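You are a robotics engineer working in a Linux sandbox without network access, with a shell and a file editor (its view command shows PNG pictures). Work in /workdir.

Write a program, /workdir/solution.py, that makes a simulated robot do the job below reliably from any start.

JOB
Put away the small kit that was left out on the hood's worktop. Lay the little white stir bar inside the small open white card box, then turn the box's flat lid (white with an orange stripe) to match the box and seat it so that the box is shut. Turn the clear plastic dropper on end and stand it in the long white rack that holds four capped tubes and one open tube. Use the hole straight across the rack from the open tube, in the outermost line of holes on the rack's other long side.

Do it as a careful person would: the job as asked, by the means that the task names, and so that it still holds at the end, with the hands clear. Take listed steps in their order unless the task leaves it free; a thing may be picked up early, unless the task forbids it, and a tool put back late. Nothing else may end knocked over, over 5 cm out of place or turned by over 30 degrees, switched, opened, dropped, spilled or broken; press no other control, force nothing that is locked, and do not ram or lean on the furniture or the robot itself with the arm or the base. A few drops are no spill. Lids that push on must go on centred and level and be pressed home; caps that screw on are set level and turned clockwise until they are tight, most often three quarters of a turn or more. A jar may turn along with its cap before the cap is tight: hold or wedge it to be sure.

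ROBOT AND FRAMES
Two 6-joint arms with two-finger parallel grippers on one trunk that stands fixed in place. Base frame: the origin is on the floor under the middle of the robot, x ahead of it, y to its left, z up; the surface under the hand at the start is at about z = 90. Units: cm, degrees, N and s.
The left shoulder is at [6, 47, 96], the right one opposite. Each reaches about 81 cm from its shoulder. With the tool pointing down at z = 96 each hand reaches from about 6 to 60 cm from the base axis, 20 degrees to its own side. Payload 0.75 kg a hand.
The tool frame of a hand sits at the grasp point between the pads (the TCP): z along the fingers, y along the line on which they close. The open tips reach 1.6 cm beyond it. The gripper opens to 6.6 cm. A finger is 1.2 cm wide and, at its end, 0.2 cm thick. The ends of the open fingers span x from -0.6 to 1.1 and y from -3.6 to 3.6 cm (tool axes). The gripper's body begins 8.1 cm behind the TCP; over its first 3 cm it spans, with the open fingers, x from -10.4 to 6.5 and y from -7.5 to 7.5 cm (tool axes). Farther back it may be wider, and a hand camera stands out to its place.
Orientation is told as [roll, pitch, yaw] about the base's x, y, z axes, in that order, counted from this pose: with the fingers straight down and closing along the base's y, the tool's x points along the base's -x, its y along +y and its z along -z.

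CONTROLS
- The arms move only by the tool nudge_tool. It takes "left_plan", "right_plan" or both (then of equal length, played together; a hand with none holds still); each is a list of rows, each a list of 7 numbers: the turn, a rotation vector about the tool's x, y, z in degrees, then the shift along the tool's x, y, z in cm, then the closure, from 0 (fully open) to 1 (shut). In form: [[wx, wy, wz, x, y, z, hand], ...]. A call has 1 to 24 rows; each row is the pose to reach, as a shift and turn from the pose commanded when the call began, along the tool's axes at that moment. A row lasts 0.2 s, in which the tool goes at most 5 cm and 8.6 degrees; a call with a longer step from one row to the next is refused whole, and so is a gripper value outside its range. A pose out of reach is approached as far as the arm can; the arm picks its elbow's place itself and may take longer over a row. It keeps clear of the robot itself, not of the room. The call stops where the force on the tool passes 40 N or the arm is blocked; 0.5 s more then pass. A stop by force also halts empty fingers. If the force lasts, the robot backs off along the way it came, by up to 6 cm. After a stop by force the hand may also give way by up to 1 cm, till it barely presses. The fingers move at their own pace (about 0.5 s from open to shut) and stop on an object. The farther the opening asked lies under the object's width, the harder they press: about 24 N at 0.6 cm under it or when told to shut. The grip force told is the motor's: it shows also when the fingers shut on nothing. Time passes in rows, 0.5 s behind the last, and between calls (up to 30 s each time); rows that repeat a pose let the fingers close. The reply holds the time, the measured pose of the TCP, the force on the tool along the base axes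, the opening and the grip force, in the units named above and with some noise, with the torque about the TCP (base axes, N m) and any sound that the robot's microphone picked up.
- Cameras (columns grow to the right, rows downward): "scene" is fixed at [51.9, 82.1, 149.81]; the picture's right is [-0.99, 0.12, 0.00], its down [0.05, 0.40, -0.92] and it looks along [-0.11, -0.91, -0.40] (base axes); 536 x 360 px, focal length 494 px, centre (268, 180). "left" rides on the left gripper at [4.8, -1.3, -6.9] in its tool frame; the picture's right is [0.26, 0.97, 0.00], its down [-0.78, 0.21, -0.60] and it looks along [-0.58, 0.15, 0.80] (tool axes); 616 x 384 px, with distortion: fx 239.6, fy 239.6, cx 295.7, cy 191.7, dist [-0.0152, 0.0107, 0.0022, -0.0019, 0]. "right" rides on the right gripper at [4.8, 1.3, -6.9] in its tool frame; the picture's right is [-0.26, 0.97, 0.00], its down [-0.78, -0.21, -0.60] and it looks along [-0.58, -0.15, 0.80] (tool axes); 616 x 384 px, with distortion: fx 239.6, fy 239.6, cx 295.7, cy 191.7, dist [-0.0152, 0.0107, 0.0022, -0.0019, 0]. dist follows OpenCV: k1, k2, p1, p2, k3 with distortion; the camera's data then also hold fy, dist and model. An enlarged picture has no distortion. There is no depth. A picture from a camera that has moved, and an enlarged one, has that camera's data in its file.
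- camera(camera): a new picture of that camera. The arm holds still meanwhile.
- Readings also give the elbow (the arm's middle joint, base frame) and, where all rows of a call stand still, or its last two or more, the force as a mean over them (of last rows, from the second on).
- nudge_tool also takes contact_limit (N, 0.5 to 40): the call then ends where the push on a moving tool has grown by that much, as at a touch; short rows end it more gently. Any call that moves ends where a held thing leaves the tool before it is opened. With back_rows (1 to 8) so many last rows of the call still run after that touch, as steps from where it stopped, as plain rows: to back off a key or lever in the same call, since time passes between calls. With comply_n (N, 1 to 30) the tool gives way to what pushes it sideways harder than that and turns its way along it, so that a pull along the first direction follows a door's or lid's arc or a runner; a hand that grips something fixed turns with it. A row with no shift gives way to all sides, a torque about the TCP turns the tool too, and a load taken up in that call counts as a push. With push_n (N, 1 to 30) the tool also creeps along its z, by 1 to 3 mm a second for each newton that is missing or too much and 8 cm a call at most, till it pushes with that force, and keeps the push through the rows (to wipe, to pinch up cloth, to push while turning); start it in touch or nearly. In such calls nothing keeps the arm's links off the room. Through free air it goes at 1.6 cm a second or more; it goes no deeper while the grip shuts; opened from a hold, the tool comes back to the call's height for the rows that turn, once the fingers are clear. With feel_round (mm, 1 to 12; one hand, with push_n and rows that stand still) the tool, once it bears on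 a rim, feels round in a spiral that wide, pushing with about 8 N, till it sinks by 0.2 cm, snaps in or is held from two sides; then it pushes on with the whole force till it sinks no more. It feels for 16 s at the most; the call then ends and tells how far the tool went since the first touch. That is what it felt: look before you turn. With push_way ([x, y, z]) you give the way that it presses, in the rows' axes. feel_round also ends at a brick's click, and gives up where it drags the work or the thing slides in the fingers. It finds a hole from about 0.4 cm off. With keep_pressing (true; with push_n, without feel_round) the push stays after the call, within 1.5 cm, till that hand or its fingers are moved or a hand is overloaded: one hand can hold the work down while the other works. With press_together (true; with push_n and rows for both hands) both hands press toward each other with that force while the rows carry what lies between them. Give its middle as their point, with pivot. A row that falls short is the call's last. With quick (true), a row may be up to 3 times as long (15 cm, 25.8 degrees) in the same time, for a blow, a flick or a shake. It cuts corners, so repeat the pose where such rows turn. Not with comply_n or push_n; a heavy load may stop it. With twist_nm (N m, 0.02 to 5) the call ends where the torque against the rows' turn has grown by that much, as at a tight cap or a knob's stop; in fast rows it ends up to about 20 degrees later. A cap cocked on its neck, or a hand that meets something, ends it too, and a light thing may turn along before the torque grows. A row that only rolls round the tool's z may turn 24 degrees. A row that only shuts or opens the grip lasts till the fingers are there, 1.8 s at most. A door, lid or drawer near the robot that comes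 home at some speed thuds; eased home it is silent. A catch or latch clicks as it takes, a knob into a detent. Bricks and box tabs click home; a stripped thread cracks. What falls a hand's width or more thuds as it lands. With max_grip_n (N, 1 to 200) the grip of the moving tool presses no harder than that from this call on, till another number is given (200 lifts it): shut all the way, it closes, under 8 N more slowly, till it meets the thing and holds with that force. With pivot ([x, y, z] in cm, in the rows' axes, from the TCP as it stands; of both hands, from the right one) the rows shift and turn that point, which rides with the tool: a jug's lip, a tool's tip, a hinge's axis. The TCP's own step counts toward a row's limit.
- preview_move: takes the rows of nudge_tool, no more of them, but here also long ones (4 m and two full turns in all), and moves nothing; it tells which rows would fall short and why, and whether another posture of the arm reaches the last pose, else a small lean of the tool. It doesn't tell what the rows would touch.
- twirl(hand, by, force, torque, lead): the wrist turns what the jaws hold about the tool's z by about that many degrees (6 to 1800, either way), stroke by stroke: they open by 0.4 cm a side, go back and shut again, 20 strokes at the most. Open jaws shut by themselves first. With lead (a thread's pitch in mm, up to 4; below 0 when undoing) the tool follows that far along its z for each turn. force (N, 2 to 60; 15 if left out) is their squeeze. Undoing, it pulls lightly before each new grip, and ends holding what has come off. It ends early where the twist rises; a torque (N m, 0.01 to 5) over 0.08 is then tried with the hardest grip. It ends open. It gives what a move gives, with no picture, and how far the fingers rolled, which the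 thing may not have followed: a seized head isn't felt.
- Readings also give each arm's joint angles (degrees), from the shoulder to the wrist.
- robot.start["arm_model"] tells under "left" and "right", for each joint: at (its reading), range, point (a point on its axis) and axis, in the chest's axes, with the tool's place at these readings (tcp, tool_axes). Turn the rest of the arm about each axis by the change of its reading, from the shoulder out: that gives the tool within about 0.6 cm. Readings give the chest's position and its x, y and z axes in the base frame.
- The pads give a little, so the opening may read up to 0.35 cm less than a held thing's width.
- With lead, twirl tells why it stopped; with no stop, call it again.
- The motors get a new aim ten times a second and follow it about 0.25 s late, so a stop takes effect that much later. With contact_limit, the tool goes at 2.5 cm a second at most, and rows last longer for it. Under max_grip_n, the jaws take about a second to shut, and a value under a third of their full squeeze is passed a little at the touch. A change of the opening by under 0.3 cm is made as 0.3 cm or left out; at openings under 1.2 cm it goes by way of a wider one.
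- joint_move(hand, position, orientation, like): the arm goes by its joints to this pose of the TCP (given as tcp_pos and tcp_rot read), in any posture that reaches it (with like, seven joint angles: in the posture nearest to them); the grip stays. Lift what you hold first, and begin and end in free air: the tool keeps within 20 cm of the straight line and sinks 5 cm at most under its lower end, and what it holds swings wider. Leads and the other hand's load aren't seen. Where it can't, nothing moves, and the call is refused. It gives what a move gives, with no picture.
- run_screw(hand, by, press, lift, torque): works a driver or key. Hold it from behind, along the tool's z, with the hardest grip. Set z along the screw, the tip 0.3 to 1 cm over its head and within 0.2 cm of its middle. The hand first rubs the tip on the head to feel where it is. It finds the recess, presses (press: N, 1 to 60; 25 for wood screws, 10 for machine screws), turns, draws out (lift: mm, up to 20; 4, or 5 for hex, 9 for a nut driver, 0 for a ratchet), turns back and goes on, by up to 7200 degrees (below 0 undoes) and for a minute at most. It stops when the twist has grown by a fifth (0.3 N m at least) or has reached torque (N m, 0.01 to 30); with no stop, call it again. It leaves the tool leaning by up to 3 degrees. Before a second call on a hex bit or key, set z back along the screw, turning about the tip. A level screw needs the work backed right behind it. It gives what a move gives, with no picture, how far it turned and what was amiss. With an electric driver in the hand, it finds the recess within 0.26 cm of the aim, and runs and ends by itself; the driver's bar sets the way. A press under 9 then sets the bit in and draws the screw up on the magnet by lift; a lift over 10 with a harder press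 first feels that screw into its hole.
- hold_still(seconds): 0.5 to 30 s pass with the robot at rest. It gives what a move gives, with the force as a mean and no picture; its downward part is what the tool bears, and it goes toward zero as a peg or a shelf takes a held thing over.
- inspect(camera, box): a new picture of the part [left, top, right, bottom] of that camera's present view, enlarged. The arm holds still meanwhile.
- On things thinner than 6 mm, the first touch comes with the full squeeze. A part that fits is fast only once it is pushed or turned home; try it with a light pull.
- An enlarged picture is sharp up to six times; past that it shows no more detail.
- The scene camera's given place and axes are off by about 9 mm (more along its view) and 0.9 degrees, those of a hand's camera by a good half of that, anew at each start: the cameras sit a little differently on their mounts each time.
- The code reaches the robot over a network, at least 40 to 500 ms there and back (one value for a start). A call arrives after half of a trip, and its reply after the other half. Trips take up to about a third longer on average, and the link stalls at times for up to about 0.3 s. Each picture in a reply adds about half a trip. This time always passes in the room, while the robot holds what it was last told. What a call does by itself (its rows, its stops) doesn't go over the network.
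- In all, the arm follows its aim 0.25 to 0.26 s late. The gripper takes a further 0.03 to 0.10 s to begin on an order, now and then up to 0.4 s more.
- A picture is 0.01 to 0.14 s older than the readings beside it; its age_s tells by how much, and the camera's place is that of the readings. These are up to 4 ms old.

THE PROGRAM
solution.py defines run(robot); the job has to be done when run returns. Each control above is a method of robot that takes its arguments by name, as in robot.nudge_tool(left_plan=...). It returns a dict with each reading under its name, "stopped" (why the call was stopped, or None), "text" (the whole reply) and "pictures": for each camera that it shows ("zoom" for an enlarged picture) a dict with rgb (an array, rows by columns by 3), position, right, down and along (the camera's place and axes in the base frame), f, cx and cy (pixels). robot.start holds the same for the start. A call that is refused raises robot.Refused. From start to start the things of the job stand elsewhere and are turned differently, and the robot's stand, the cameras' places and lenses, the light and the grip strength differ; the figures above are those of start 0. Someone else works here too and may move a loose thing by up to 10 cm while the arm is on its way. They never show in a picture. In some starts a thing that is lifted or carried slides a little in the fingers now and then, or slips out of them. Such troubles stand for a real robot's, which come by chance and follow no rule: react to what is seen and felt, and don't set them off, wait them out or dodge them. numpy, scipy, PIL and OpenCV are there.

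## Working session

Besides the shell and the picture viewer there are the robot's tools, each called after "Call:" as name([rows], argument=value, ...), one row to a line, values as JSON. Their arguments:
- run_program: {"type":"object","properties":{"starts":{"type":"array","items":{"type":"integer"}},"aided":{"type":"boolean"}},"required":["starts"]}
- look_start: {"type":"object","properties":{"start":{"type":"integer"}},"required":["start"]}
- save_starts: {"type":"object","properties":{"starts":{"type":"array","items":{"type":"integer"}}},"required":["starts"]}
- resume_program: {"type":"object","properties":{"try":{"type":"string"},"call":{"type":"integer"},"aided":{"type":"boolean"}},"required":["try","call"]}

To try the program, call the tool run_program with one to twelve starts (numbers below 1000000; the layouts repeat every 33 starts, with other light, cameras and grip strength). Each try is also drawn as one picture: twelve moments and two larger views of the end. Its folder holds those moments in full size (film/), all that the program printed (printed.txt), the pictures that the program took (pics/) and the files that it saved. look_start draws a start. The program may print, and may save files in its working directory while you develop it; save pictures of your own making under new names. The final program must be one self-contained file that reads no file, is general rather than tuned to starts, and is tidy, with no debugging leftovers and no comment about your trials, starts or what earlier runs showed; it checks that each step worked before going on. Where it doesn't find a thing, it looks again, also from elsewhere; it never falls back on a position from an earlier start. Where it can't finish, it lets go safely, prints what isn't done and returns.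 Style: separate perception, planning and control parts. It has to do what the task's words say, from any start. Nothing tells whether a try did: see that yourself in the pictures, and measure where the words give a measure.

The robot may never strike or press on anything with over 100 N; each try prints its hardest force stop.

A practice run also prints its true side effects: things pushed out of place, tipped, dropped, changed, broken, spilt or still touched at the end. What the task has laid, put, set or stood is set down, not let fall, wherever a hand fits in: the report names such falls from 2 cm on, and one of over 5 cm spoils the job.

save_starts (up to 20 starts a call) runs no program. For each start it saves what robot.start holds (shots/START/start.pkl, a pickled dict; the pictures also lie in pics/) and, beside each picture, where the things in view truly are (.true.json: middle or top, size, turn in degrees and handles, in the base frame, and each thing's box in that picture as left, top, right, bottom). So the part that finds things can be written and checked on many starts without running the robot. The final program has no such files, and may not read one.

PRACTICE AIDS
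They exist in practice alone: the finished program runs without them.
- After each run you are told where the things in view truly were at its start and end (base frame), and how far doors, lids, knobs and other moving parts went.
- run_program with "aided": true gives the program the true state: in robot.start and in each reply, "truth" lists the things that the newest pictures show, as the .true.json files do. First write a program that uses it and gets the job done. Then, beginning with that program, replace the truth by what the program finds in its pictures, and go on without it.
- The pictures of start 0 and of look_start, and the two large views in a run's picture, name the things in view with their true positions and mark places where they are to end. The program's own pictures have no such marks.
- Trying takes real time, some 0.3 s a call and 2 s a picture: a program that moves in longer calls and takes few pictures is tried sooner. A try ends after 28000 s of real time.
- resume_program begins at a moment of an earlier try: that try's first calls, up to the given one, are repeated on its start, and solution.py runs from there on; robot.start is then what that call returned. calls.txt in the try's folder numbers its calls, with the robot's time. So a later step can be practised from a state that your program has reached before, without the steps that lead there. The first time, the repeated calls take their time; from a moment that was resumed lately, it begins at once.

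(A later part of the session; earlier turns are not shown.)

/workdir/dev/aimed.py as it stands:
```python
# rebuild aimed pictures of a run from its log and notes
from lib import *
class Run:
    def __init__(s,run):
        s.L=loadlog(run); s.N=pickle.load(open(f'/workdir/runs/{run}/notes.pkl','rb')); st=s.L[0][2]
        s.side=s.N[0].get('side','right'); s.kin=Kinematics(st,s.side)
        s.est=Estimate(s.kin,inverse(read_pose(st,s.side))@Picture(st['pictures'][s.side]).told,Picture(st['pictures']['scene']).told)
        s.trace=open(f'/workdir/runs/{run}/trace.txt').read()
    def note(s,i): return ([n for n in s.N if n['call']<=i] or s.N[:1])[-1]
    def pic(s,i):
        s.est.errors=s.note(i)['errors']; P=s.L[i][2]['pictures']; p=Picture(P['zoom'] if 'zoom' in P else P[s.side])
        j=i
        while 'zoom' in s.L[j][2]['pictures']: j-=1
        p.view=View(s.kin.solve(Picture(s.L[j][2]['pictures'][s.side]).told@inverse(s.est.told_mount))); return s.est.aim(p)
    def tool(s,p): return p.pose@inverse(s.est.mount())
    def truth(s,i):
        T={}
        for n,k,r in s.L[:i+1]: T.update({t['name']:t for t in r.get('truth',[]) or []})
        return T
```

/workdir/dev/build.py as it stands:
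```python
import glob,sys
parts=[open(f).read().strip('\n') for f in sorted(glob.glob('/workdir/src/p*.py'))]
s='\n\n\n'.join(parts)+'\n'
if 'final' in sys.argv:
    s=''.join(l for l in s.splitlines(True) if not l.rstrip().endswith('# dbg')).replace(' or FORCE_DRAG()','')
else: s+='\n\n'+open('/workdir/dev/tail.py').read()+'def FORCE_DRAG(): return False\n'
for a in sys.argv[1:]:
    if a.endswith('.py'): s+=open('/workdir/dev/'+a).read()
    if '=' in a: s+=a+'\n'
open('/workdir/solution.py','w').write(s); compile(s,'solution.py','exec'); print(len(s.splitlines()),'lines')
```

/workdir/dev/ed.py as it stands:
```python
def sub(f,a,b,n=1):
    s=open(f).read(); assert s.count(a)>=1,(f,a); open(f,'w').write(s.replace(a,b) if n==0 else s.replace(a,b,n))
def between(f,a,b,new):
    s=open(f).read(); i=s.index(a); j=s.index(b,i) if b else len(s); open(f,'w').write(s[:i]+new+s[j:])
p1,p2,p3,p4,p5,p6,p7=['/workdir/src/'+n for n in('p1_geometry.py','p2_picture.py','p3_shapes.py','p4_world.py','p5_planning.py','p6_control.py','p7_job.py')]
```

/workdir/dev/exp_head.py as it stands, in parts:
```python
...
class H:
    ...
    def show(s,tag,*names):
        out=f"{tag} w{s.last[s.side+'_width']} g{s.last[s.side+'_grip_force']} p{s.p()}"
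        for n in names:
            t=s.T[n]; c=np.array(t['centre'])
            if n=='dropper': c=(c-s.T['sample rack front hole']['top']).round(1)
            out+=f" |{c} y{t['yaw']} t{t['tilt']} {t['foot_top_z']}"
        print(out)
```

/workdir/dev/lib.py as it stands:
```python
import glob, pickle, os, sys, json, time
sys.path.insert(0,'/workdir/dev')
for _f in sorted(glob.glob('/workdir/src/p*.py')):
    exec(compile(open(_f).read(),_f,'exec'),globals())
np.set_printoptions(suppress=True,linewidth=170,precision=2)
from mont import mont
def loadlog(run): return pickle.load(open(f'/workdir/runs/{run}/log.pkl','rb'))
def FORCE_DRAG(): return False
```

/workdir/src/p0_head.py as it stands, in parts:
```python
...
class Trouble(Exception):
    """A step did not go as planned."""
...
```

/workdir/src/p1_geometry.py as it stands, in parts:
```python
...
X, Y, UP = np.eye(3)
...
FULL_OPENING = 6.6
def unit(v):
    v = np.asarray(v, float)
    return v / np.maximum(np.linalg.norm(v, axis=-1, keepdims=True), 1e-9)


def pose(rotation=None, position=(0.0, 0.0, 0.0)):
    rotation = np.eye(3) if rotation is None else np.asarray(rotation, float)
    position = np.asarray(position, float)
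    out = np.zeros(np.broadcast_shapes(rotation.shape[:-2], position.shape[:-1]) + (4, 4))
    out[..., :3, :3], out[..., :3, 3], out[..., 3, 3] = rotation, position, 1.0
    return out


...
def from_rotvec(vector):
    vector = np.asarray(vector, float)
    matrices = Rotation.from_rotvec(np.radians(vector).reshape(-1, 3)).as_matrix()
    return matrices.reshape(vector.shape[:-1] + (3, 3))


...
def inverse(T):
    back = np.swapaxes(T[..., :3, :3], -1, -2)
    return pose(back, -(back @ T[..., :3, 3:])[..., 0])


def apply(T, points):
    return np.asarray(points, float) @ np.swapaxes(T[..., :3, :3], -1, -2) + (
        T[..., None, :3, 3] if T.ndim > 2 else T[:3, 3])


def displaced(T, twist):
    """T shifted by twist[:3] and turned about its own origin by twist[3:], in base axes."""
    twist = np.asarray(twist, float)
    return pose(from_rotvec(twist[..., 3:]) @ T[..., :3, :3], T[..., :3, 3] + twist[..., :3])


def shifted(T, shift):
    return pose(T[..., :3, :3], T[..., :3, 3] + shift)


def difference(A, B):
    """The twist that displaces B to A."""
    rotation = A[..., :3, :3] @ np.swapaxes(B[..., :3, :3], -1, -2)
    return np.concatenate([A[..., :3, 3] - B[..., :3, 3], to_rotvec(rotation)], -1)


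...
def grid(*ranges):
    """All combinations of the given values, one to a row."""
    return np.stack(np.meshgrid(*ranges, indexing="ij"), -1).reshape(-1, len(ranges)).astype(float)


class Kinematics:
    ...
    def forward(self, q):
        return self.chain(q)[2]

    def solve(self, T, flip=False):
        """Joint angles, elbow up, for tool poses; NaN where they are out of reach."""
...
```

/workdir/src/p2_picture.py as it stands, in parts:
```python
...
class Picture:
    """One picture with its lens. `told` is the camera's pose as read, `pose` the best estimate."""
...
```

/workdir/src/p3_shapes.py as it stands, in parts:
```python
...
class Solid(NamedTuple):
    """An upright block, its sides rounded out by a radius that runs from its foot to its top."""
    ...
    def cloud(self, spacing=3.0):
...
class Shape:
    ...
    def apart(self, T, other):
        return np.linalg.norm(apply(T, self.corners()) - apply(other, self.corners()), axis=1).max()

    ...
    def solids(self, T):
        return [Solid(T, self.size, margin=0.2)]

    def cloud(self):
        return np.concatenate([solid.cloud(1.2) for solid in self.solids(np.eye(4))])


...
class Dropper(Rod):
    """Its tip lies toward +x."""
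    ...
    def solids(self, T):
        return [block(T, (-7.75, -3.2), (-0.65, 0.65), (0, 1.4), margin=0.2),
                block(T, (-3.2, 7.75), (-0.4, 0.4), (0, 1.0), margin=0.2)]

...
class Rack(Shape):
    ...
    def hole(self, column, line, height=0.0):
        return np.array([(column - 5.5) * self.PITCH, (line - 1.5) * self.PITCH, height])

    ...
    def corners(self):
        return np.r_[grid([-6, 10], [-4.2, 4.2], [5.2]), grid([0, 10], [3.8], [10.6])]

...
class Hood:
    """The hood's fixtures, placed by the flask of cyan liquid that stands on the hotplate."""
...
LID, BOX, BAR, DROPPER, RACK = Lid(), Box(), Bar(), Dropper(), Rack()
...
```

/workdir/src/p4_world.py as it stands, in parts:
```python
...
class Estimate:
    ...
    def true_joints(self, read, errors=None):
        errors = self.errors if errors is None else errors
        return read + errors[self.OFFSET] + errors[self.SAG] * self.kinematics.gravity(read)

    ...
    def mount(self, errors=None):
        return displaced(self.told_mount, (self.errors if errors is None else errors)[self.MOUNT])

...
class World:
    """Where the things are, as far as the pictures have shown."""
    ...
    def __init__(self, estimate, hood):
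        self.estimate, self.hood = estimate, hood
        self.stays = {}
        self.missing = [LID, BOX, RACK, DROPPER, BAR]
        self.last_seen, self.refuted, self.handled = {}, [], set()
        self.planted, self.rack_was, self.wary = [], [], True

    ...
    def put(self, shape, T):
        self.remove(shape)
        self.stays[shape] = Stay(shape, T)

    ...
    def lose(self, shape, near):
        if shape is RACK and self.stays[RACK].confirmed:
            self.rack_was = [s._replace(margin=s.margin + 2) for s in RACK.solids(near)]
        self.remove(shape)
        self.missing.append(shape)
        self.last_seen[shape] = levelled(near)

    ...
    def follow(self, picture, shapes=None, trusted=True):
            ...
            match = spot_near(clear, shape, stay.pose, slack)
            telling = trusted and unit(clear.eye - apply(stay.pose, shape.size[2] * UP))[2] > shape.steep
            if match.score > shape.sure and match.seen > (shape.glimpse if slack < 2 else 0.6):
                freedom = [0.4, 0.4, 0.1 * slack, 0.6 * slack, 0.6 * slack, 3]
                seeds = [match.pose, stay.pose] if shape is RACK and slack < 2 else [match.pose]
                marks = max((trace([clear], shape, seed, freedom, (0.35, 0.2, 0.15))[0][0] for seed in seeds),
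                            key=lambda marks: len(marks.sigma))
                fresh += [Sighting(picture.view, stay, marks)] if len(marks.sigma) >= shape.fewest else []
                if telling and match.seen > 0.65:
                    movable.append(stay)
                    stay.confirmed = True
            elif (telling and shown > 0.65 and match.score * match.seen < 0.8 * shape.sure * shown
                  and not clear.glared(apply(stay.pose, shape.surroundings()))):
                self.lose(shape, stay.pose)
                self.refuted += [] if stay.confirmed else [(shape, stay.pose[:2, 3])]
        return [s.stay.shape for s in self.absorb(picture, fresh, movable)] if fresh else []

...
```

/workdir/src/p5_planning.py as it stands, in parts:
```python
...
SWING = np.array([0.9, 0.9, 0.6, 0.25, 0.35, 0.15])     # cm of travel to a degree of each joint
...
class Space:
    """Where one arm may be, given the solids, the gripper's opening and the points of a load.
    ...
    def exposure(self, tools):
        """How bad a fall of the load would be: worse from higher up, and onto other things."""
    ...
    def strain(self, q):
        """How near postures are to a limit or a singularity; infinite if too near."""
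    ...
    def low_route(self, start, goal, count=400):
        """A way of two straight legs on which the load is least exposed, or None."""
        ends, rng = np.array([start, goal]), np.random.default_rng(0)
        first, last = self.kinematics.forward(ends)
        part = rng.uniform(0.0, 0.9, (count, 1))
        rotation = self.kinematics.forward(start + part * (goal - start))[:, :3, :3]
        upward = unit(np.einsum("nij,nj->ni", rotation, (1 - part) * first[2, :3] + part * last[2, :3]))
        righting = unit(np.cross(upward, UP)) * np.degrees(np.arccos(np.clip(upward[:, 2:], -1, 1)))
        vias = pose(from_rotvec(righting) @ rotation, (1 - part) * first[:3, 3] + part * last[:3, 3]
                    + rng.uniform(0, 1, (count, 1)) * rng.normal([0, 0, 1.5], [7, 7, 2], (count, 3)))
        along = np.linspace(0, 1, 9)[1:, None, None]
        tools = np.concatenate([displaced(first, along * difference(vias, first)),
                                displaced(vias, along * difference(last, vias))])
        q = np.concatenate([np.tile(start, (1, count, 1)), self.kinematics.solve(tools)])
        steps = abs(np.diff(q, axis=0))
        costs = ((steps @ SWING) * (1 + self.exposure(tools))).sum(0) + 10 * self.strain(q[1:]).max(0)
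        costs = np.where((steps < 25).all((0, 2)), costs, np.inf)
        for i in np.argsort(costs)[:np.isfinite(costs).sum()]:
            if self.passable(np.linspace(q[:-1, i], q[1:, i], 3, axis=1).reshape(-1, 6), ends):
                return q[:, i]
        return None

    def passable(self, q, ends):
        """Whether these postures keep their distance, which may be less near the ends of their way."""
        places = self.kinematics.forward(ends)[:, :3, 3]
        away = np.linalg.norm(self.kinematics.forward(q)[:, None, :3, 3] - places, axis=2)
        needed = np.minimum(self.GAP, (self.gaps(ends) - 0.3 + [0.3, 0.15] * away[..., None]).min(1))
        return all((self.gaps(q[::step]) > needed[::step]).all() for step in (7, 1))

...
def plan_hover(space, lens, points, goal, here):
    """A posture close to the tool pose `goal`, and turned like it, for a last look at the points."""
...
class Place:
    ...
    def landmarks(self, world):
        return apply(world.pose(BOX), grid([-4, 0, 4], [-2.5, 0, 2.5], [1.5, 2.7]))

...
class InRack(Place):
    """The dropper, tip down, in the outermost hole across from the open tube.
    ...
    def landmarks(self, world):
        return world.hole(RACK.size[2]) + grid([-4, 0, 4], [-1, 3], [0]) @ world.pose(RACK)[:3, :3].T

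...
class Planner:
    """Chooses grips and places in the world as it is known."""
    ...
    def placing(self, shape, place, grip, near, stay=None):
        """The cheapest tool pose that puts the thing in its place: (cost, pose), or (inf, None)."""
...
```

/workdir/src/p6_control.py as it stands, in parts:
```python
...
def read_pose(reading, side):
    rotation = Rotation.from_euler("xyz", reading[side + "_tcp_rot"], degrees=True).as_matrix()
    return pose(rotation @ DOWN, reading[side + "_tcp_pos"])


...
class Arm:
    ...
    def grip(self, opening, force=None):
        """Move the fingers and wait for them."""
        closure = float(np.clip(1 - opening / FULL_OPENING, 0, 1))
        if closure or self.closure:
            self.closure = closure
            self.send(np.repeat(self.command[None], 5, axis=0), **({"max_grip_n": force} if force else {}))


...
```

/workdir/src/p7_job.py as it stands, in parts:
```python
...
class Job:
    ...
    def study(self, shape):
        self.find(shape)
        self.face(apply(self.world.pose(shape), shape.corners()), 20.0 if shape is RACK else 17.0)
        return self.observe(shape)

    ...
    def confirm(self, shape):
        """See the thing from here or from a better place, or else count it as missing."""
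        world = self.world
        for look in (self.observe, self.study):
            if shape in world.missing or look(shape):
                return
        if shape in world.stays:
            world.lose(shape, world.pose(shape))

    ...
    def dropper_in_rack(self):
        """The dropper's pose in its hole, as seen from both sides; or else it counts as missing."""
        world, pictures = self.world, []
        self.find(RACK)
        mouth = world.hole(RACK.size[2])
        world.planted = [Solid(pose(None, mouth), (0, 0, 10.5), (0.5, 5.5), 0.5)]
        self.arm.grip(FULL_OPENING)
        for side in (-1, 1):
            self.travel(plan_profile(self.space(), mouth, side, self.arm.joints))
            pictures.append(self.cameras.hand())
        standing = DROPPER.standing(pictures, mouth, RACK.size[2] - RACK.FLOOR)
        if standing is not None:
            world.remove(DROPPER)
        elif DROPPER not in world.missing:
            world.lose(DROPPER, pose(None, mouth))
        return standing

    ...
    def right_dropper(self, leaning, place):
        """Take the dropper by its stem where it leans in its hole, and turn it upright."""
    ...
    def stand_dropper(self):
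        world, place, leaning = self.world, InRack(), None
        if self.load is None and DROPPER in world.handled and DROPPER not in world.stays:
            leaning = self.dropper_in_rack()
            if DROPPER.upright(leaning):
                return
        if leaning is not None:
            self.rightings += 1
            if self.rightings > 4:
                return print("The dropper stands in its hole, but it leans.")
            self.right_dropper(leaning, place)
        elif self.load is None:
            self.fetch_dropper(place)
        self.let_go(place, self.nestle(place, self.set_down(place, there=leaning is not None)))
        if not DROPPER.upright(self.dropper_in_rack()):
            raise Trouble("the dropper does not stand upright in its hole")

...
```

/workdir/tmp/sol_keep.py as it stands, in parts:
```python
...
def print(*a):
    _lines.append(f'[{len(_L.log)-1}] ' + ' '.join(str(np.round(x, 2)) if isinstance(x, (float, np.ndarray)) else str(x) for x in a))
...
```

View /workdir/tmp/a.png

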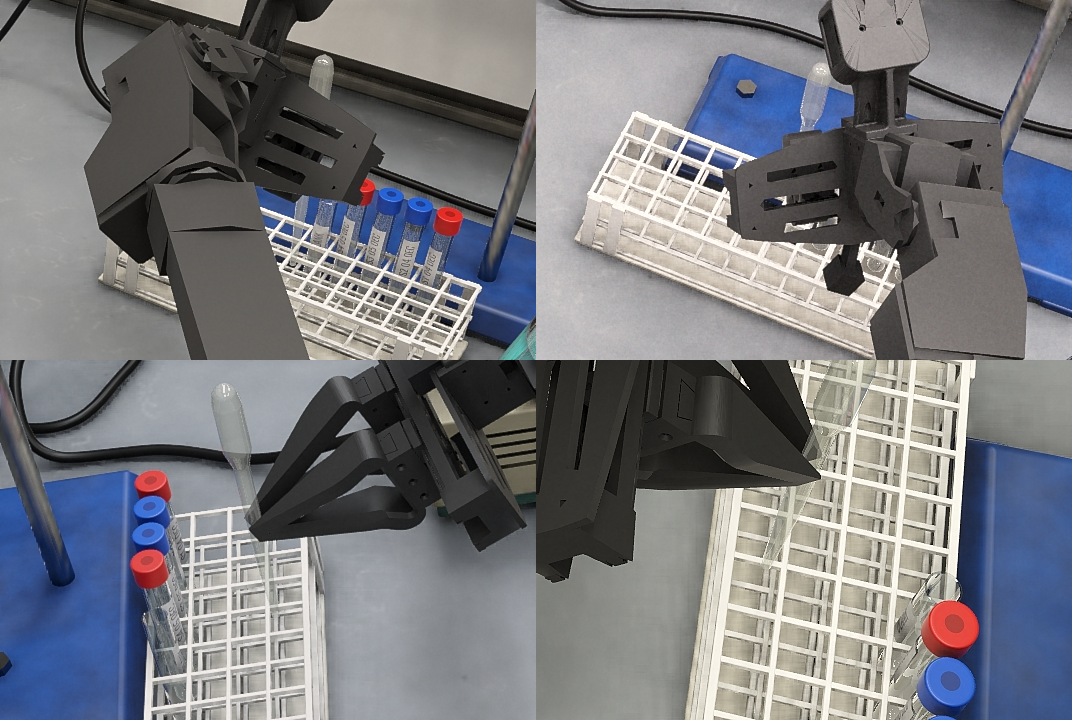

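```bash
cd /workdir; cp -r src tmp/src_041; cat > /tmp/e.py <<'E'
from ed import *
sub(p3,"return np.r_[grid([-6, 10], [-4.2, 4.2], [5.2]), grid([0, 10], [3.8], [10.6])]",
       "return np.r_[grid([-6, -1, 4, 10], [-4.2, 0, 4.2], [5.2]), grid([0, 3, 6, 10], [3.8], [10.6])]")
sub(p4,"self.last_seen, self.refuted, self.handled = {}, [], set()","self.last_seen, self.refuted, self.handled, self.showing = {}, [], set(), set()")
sub(p4,"""                if telling and match.seen > 0.65:
""","""                if shape.apart(match.pose, stay.pose) < 0.5:
                    self.showing.add(shape)
                if telling and match.seen > 0.65:
""")
sub(p7,'''        """See the thing from here or from a better place, or else count it as missing."""
        world = self.world
''','''        """Measure the thing from here or from a better place; it is missing if it does not even show."""
        world = self.world
        world.showing.clear()
''')
sub(p7,"        if shape in world.stays:\n            world.lose(shape, world.pose(shape))","        if shape in world.stays and shape not in world.showing:\n            world.lose(shape, world.pose(shape))")
sub(p7,'''        mouth = world.hole(RACK.size[2])
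        world.planted = [Solid(pose(None, mouth), (0, 0, 10.5), (0.5, 5.5), 0.5)]
        self.arm.grip(FULL_OPENING)
''','''        world.planted = [Solid(pose(None, world.hole(RACK.size[2])), (0, 0, 10.5), (0.5, 5.5), 0.5)]
        self.arm.grip(FULL_OPENING)
        if self.rightings:
            self.study(RACK)
        mouth = world.hole(RACK.size[2])
''')
sub(p7,'''            if self.rightings > 4:
                return print("The dropper stands in its hole, but it leans.")
            self.right_dropper(leaning, place)
''','''            if self.rightings > 5:
                return print("The dropper stands in its hole, but it leans.")
            self.right_dropper(leaning, place)
            if self.rightings == 3:
                raise Trouble("the dropper keeps leaning, and is to be laid down and taken afresh")
''')
sub(p5,"+ 10 * self.strain(q[1:]).max(0)","+ 40 * self.strain(q[1:]).max(0)")
E
dev/x /tmp/e.py; python dev/build.py; cat > /tmp/t.py <<'E'
from aimed import *
R=Run('041_start55')
n=R.N[-1]; R.est.errors=n['errors']
w=World(R.est,Hood(n['hood'],0.0))
for s in (LID,BOX,BAR,RACK): w.put(s,n['stays'][s.name])
w.missing=[]
q=R.est.true_joints(R.kin.solve(read_pose(R.L[53][2],'right')))
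pl=Planner(R.kin,w); held=n['load'][1]; place=InRack()
_,goal=pl.placing(DROPPER,place,inverse(held),q)
sp=Space(R.kin,w.solids(),2.0,0.65,apply(held,DROPPER.cloud()))
lens=Picture(R.L[0][2]['pictures']['right']); lens.pose=R.est.mount(); lens.free=np.ones_like(lens.free)
g=plan_hover(sp,lens,place.landmarks(w),shifted(goal,place.rise*UP),R.kin.forward(q))
way=sp.low_route(q,g); print(np.c_[way,R.kin.forward(way)[:,2,3]].round(0))
E
dev/x /tmp/t.py
```

```text
2514 lines
[[ 49.  45.  47.   1.  58. 165.  95.]
 [ 49.  47.  41.  -3.  65. 150.  96.]
 [ 50.  48.  36.  -8.  70. 134.  98.]
 [ 50.  47.  34. -13.  72. 118.  99.]
 [ 51.  45.  37. -18.  71. 102. 101.]
 [ 51.  41.  42. -23.  67.  87. 102.]
 [ 50.  37.  49. -27.  62.  72. 103.]
 [ 50.  33.  55. -29.  55.  56. 105.]
 [ 48.  29.  61. -30.  48.  38. 106.]
 [ 49.  30.  60. -30.  48.  38. 107.]
 [ 49.  31.  58. -30.  47.  37. 107.]
 [ 49.  32.  56. -30.  46.  36. 107.]
 [ 50.  34.  54. -30.  46.  35. 107.]
 [ 50.  35.  52. -29.  45.  34. 107.]
 [ 50.  37.  50. -29.  45.  33. 107.]
 [ 51.  38.  47. -28.  45.  31. 107.]
 [ 51.  40.  44. -28.  45.  30. 107.]]
```

```bash
cd /workdir; cat >> /tmp/t.py <<'E'
self=sp; start,goal=q,g; count=400
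ends, rng = np.array([start, goal]), np.random.default_rng(0)
first, last = self.kinematics.forward(ends)
part = rng.uniform(0.0, 0.9, (count, 1))
rotation = self.kinematics.forward(start + part * (goal - start))[:, :3, :3]
upward = unit(np.einsum("nij,nj->ni", rotation, (1 - part) * first[2, :3] + part * last[2, :3]))
righting = unit(np.cross(upward, UP)) * np.degrees(np.arccos(np.clip(upward[:, 2:], -1, 1)))
vias = pose(from_rotvec(righting) @ rotation, (1 - part) * first[:3, 3] + part * last[:3, 3]
            + rng.uniform(0, 1, (count, 1)) * rng.normal([0, 0, 1.5], [7, 7, 2], (count, 3)))
along = np.linspace(0, 1, 9)[1:, None, None]
tools = np.concatenate([displaced(first, along * difference(vias, first)),
                        displaced(vias, along * difference(last, vias))])
q = np.concatenate([np.tile(start, (1, count, 1)), self.kinematics.solve(tools)])
steps = abs(np.diff(q, axis=0))
c1=((steps @ SWING) * (1 + self.exposure(tools))).sum(0); st=self.strain(q[1:]).max(0)
for i in np.argsort(c1+40*st)[:25]:
    print(round(c1[i]),st[i].round(2),(q[:,i,2].min()-11.2).round(0),vias[i][:3,3].round(0),self.passable(np.linspace(q[:-1, i], q[1:, i], 3, axis=1).reshape(-1, 6), ends))
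E
dev/x /tmp/t.py | tail -25
```

```text
281 0.72 29.0 [42. -8. 99.] False
288 0.92 31.0 [44. -1. 96.] False
299 1.28 26.0 [47. -5. 98.] False
285 2.02 23.0 [ 54.  -5. 106.] True
279 2.28 22.0 [ 46.  -1. 104.] False
270 2.87 20.0 [58. -9. 96.] False
367 1.14 27.0 [ 44.   0. 107.] True
349 1.69 25.0 [ 44.  -1. 106.] True
408 0.24 33.0 [ 44.  -7. 106.] True
337 2.24 22.0 [ 32.  -1. 101.] False
334 2.36 22.0 [ 51.  -4. 109.] True
440 0.22 33.0 [ 38.  -8. 104.] False
426 0.6 30.0 [ 39.  -2. 106.] True
391 2.07 23.0 [40.  0. 98.] False
418 2.02 23.0 [40. -1. 99.] False
280 inf 16.0 [ 56.  -5. 107.] True
328 inf 2.0 [45.  3. 96.] False
264 inf 19.0 [ 43.   5. 103.] False
262 inf 11.0 [ 52.  -5. 105.] False
323 inf 4.0 [45.  0. 97.] False
257 inf 18.0 [45.  3. 95.] False
317 inf 17.0 [46. -1. 98.] False
350 inf 15.0 [38.  7. 95.] False
415 inf 8.0 [42.  2. 99.] True
415 inf 9.0 [39. -1. 99.] False
```

```bash
cd /workdir; cat > /tmp/e.py <<'E'
from ed import *
sub(p5,"+ 40 * self.strain(q[1:]).max(0)","+ 40 * self.strain(q[1:]).max(0) ** 2")
E
dev/x /tmp/e.py; python dev/build.py; cat dev/build.py; cat dev/rep.py
```

```text
2514 lines
import glob,sys
parts=[open(f).read().strip('\n') for f in sorted(glob.glob('/workdir/src/p*.py'))]
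s='\n\n\n'.join(parts)+'\n'
if 'final' in sys.argv:
    s=''.join(l for l in s.splitlines(True) if not l.rstrip().endswith('# dbg')).replace(' or FORCE_DRAG()','')
else: s+='\n\n'+open('/workdir/dev/tail.py').read()+'def FORCE_DRAG(): return False\n'
for a in sys.argv[1:]:
    if a.endswith('.py'): s+=open('/workdir/dev/'+a).read()
    if '=' in a: s+=a+'\n'
open('/workdir/solution.py','w').write(s); compile(s,'solution.py','exec'); print(len(s.splitlines()),'lines')
# compact report of runs: python rep.py 015 [-v]
import sys,glob,pickle,re,numpy as np
for d in sorted(glob.glob(f'/workdir/runs/{sys.argv[1]}_start*'),key=lambda d:int(d.split('start')[1])):
    if len(sys.argv)>2 and d.split('start')[1] not in sys.argv[2:]: continue
    try: L=pickle.load(open(d+'/log.pkl','rb'))
    except Exception as e: print(d,'no log'); continue
    T={}
    for n,k,r in L:
        for t in r.get('truth',[]) or []: T[t['name']]=t
    tr=open(d+'/trace.txt').read().split('\n')
    out=d.split('/')[-1]
    if T:
        c=lambda n:np.array(T[n].get('centre',T[n].get('top')))
        b=T['indicator paper box']; out+=f" bar {(c('stir bar')-c('indicator paper box')).round(1)} lid {(c('box lid')-c('indicator paper box')).round(1)} {(T['box lid']['yaw']-b['yaw']+90)%180-90:.0f}"
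        out+=f" drp {(c('dropper')-c('sample rack front hole')).round(1)} tilt {T['dropper']['tilt']}"
    print(out,'rim',[l.split()[-1] for l in tr if '] rim' in l],'picks',len([l for l in tr if '> pick' in l]),'lose',[l.split('lose ')[1] for l in tr if 'world.lose' in l])
    for l in tr:
        if re.match(r'\[\d+\] [A-Z]',l) or 'Trouble' in l or 'Error' in l: print('    ',l[:170])
```

```bash
cd /workdir; cat > dev/exp_afresh.py <<'E'
# ---- experiment: force the lay-down-and-retake path
_up=Dropper.upright; _cnt=[0]
def _f(s,T):
    _cnt[0]+=1; return _up(s,T) and _cnt[0]>2
Dropper.upright=_f
_init=Job.__init__
def _i(job,robot): _init(job,robot); job.rightings=2
Job.__init__=_i
E
python dev/build.py exp_afresh.py
```

```text
2522 lines
```

Call:
run_program(starts=[51,55,60,62], aided=true)

```text
start 51: the program ran to its end; ended at 533 s after 308 calls; force stops 0; side effects: none; picture: runs/042_start51/film.png
truly, at the start (base frame, cm): stir bar middle [47.8, -10.7, 90.5], turned 63.0 degrees; indicator paper box middle [37.4, -2.7, 91.4], turned 68.0 degrees; dropper middle [54.8, 4.6, 90.7], turned 100.0 degrees; sample rack front hole top [65.2, -6.5, 90.5], turned -92.0 degrees; funnel clamp middle [43.7, -67.1, 111.0], turned -131.0 degrees; funnel adaptor middle [46.2, -64.3, 107.9], turned -131.0 degrees; filter cake middle [46.6, -63.7, 116.7], turned -89.0 degrees; filter funnel middle [46.5, -63.8, 118.7], turned -104.0 degrees; stand clamp thumb screw middle [50.6, -64.2, 111.0], turned to 0.0 degrees (shut 0.0, open 720.0); filter flask middle [46.9, -63.6, 99.6], turned -131.0 degrees; spare hose middle [38.0, -81.2, 89.1]; retort stand middle [47.9, -61.5, 121.0], turned -90.0 degrees; box lid middle [43.0, 5.0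, 90.1], turned -90.0 degrees; pliers middle [42.4, -89.0, 90.7], turned 178.0 degrees; pliers handle middle [41.3, -91.8, 90.6], turned to 0.0 degrees (shut 0.0, open 24.0); spout cap middle [56.5, -96.4, 103.2], turned -172.0 degrees
truly, at the end (base frame, cm): indicator paper box middle [37.4, -2.5, 91.4], turned 67.0 degrees; dropper middle [64.7, -5.6, 98.2], turned -116.0 degrees; sample rack front hole top [65.2, -6.3, 90.5], turned -92.0 degrees; stir knob middle [37.9, -31.0, 96.6], turned to 90.0 degrees (shut 0.0, open 270.0); heat knob middle [37.9, -21.5, 96.6], turned to 0.0 degrees (shut 0.0, open 270.0); hotplate power switch middle [44.9, -34.3, 92.9], turned to 11.0 degrees (shut -11.0, open 11.0); large flask middle [49.8, -26.0, 110.1], turned -104.0 degrees; funnel clamp middle [43.7, -67.1, 111.0], turned -131.0 degrees; thermometer middle [49.8, -26.5, 116.6], turned -135.0 degrees; funnel adaptor middle [46.2, -64.3, 107.9], turned -131.0 degrees; filter cake middle [46.6, -63.7, 116.7], turned -89.0 degrees; filter funnel middle [46.5, -63.8, 118.7], turned -104.0 degrees; hotplate stirrer middle [46.3, -26.2, 115.0], turned -90.0 degrees; filter flask middle [46.9, -63.6, 99.6], turned -131.0 degrees; retort stand middle [47.9, -61.5, 121.0], turned -90.0 degrees
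truly, parts that move: stand clamp thumb screw turns from 0 (shut) to 720 (open) degrees: 0 at the start, 0 to 0 on the way, 0 at the end; pliers handle turns from 0 (shut) to 24 (open) degrees: 0 at the start, 0 to 0 on the way, 0 at the end; stir knob turns from 0 (shut) to 270 (open) degrees: 90 at the start, 90 to 90 on the way, 90 at the end; hotplate power switch turns from -11 (shut) to 11 (open) degrees: 11 at the start, 11 to 11 on the way, 11 at the end; heat knob turns from 0 (shut) to 270 (open) degrees: 0 at the start, 0 to 0 on the way, 0 at the end
[212] Trying again: the dropper does not stand upright in its hole.
[227] Trying again: the dropper keeps leaning, and is to be laid down and taken afresh. cpu 52s calls 309

start 55: the program ran to its end; ended at 757 s after 351 calls; force stops 0; side effects: none; picture: runs/042_start55/film.png
truly, at the start (base frame, cm): stir bar middle [40.6, 1.8, 90.5], turned -60.0 degrees; indicator paper box middle [40.4, -5.8, 91.3], turned 93.0 degrees; dropper middle [47.9, 5.2, 90.7], turned 63.0 degrees; sample rack front hole top [60.2, -1.5, 90.5], turned -92.0 degrees; heat knob middle [32.9, -16.5, 96.6], turned to 0.0 degrees (shut 0.0, open 270.0); thermometer middle [44.8, -21.4, 116.6], turned -135.0 degrees; large flask middle [44.8, -21.0, 110.1], turned -104.0 degrees; box lid middle [38.0, 10.0, 90.1], turned -90.0 degrees; stir knob middle [32.9, -26.0, 96.6], turned to 90.0 degrees (shut 0.0, open 270.0); hotplate stirrer middle [41.3, -21.2, 115.0], turned -90.0 degrees; rubber stopper middle [61.0, 32.0, 103.7], turned -60.0 degrees; tube cap middle [65.7, -9.3, 99.9], turned -115.0 degrees; tube cap middle [65.8, -7.4, 99.9], turned -70.0 degrees; tube cap middle [65.8, -5.5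, 99.9], turned -105.0 degrees; tube cap middle [65.9, -3.6, 99.9], turned -120.0 degrees; sample rack middle [63.1, -0.7, 92.6], turned -92.0 degrees
truly, at the end (base frame, cm): stir bar middle [42.2, -7.3, 90.9], turned 115.0 degrees; indicator paper box middle [42.1, -7.4, 91.3], turned 114.0 degrees; dropper middle [59.6, -0.8, 98.2], turned -63.0 degrees; sample rack front hole top [60.4, -1.2, 90.5], turned -92.0 degrees; stir knob middle [32.9, -26.0, 96.6], turned to 90.0 degrees (shut 0.0, open 270.0); heat knob middle [32.9, -16.5, 96.6], turned to 0.0 degrees (shut 0.0, open 270.0); funnel adaptor middle [41.2, -59.3, 107.9], turned -131.0 degrees; stand clamp jaw middle [42.7, -57.4, 110.9], turned to 0.3 degrees (shut 0.0, open 55.0); hotplate power switch middle [39.9, -29.3, 92.9], turned to 11.0 degrees (shut -11.0, open 11.0); large flask middle [44.8, -21.0, 110.1], turned -104.0 degrees; thermometer middle [44.8, -21.4, 116.6], turned -135.0 degrees; filter flask middle [41.9, -58.6, 99.6], turned -131.0 degrees; stand clamp thumb screw middle [45.7, -59.2, 111.0], turned to 0.0 degrees (shut 0.0, open 720.0); hotplate stirrer middle [41.3, -21.2, 115.0], turned -90.0 degrees; retort stand middle [42.9, -56.5, 121.0], turned -90.0 degrees
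truly, parts that move: heat knob turns from 0 (shut) to 270 (open) degrees: 0 at the start, 0 to 0 on the way, 0 at the end; stir knob turns from 0 (shut) to 270 (open) degrees: 90 at the start, 90 to 90 on the way, 90 at the end; stand clamp jaw turns from 0 (shut) to 55 (open) degrees: 0.3 at the start, 0.3 to 0.3 on the way, 0.3 at the end; hotplate power switch turns from -11 (shut) to 11 (open) degrees: 11 at the start, 11 to 11 on the way, 11 at the end; stand clamp thumb screw turns from 0 (shut) to 720 (open) degrees: 0 at the start, 0 to 0 on the way, 0 at the end
[139] Trying again: a move was cut short (stopped in row 17 (right hand): the held thing left the tool; the commanded pose is now the measured one).
[252] Trying again: the dropper does not stand upright in its hole.
[270] Trying again: the dropper keeps leaning, and is to be laid down and taken afresh. cpu 146s calls 352

start 60: the simulator could not run this start; take another

start 62: the program ran to its end; ended at 542 s after 328 calls; force stops 0; side effects: none; picture: runs/042_start62/film.png
truly, at the start (base frame, cm): stir bar middle [38.5, -6.1, 90.5], turned -174.0 degrees; indicator paper box middle [48.7, -5.4, 91.3], turned 56.0 degrees; dropper middle [55.7, -3.2, 90.7], turned 87.0 degrees; sample rack front hole top [65.2, -6.5, 90.5], turned -92.0 degrees; heat knob middle [37.9, -21.5, 96.6], turned to 0.0 degrees (shut 0.0, open 270.0); stir knob middle [37.9, -31.0, 96.6], turned to 90.0 degrees (shut 0.0, open 270.0); large flask middle [49.8, -26.0, 110.1], turned -104.0 degrees; thermometer middle [49.8, -26.4, 116.6], turned -135.0 degrees; hotplate stirrer middle [46.3, -26.2, 115.0], turned -90.0 degrees; box lid middle [43.0, 5.0, 90.1], turned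 -90.0 degrees; rubber stopper middle [66.0, 27.0, 103.7], turned -60.0 degrees; tube cap middle [70.7, -14.3, 99.9], turned -115.0 degrees; tube cap middle [70.8, -12.4, 99.9], turned -70.0 degrees; tube cap middle [70.8, -10.5, 99.9], turned -105.0 degrees; tube cap middle [70.9, -8.6, 99.9], turned -120.0 degrees; sample tube middle [70.7, -14.3, 95.3], turned -115.0 degrees
truly, at the end (base frame, cm): stir bar middle [48.5, -4.9, 90.9], turned -125.0 degrees; indicator paper box middle [48.9, -5.3, 91.3], turned 56.0 degrees; dropper middle [64.7, -5.9, 98.3], turned -121.0 degrees; sample rack front hole top [64.8, -6.4, 90.5], turned -91.0 degrees; stir knob middle [37.9, -31.0, 96.6], turned to 90.0 degrees (shut 0.0, open 270.0); heat knob middle [37.9, -21.5, 96.6], turned to 0.0 degrees (shut 0.0, open 270.0); hotplate power switch middle [44.9, -34.2, 92.9], turned to 11.0 degrees (shut -11.0, open 11.0); large flask middle [49.8, -26.0, 110.1], turned -104.0 degrees; thermometer middle [49.8, -26.4, 116.6], turned -135.0 degrees; funnel adaptor middle [46.2, -64.3, 107.9], turned -131.0 degrees; stand clamp jaw middle [47.7, -62.4, 110.9], turned to 0.3 degrees (shut 0.0, open 55.0); hotplate stirrer middle [46.3, -26.2, 115.0], turned -90.0 degrees; filter flask middle [46.9, -63.6, 99.6], turned -131.0 degrees; retort stand middle [47.9, -61.5, 121.0], turned -90.0 degrees
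truly, parts that move: heat knob turns from 0 (shut) to 270 (open) degrees: 0 at the start, 0 to 0 on the way, 0 at the end; stir knob turns from 0 (shut) to 270 (open) degrees: 90 at the start, 90 to 90 on the way, 90 at the end; hotplate power switch turns from -11 (shut) to 11 (open) degrees: 11 at the start, 11 to 11 on the way, 11 at the end; stand clamp jaw turns from 0 (shut) to 55 (open) degrees: 0.3 at the start, 0.3 to 0.3 on the way, 0.3 at the end
[229] Trying again: the dropper does not stand upright in its hole.
[247] Trying again: the dropper keeps leaning, and is to be laid down and taken afresh. cpu 56s calls 329
```

```bash
cd /workdir; python dev/build.py; python dev/rep.py 042; dev/x /workdir/dev/rel.py 042; grep -h "standing" runs/042_start*/trace.txt | cut -c1-100
```

```text
2514 lines
042_start51 bar [ 0.1  0.2 -0.5] lid [0.  0.  1.5] 0 drp [-0.5  0.7  7.7] tilt 87 rim [] picks 4 lose []
     [212] Trying again: the dropper does not stand upright in its hole.
     [227] Trying again: the dropper keeps leaning, and is to be laid down and taken afresh.
042_start55 bar [ 0.1  0.1 -0.4] lid [0.  0.  1.6] 1 drp [-0.8  0.4  7.7] tilt 88 rim [] picks 6 lose ['lid']
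     [139] Trying again: a move was cut short (stopped in row 17 (right hand): the held thing left the tool; the commanded pose is now the measured one).
     [252] Trying again: the dropper does not stand upright in its hole.
     [270] Trying again: the dropper keeps leaning, and is to be laid down and taken afresh.
042_start62 bar [-0.4  0.4 -0.4] lid [0.  0.  1.6] 0 drp [-0.1  0.5  7.8] tilt 86 rim [] picks 5 lose []
     [229] Trying again: the dropper does not stand upright in its hole.
     [247] Trying again: the dropper keeps leaning, and is to be laid down and taken afresh.
BAD 1
42/55   240 pre [-0.4  0.6  7.8] y -107 t 87 post [-1.5  0.2  7.3] y  -16 t107 late tips [-0.05  0.87  8.53] dip 33 hd 28 d [-0.05 -0.05 -0.08] w0.62
GOOD 5
42/51   200 pre [-0.3  0.6  7.7] y -123 t 87 post [-0.3  0.6  7.8] y -124 t 87  tips [-0.26  0.97  9.93] dip 32 hd 29 d [-0.02 -0.07 -0.34] w0.65
42/51   294 pre [-0.5  0.5  7.8] y -124 t 87 post [-0.5  0.7  7.7] y -116 t 87  tips [-0.2   0.81  7.62] dip 33 hd 28 d [0.07 0.12 0.11] w0.65
42/55   338 pre [-0.4  0.4  7.8] y  -98 t 87 post [-0.8  0.4  7.7] y  -63 t 88  tips [-0.06  0.97  8.7 ] dip 32 hd 28 d [-0.03 -0.   -0.23] w0.65
42/62   217 pre [-0.4  0.6  7.7] y -114 t 88 post [-0.8  0.7  7.7] y  -79 t 90  tips [-0.08  0.8   7.52] dip 33 hd 28 d [-0.03  0.06 -0.22] w0.62
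42/62   314 pre [-0.1  0.6  7.9] y -124 t 87 post [-0.1  0.6  7.8] y -121 t 86  tips [-0.16  0.87  7.71] dip 33 hd 29 d [ 0.03 -0.02 -0.1 ] w0.65
[212] standing 0.44535962 [0.1 0.5] [-3.73  4.44]
[222] standing 0.46404755 [-0.   0.5] [-0.69  4.11]
[306] standing 0.43310916 [-0.3  0.5] [0.   5.14]
[252] standing 0.45027918 [0.  0.3] [-22.67   3.16]
[262] standing 0.4357974 [-0.1  0.2] [-20.75   4.17]
[349] standing 0.44840178 [-0.5  0.5] [-0.69  4.11]
[229] standing 0.43460354 [0.2 0.5] [-6.78  5.44]
[239] standing 0.42001846 [0.32 0.4 ] [-9.59  6.01]
[326] standing 0.49298024 [-0.3  0.5] [0.   3.43]
```

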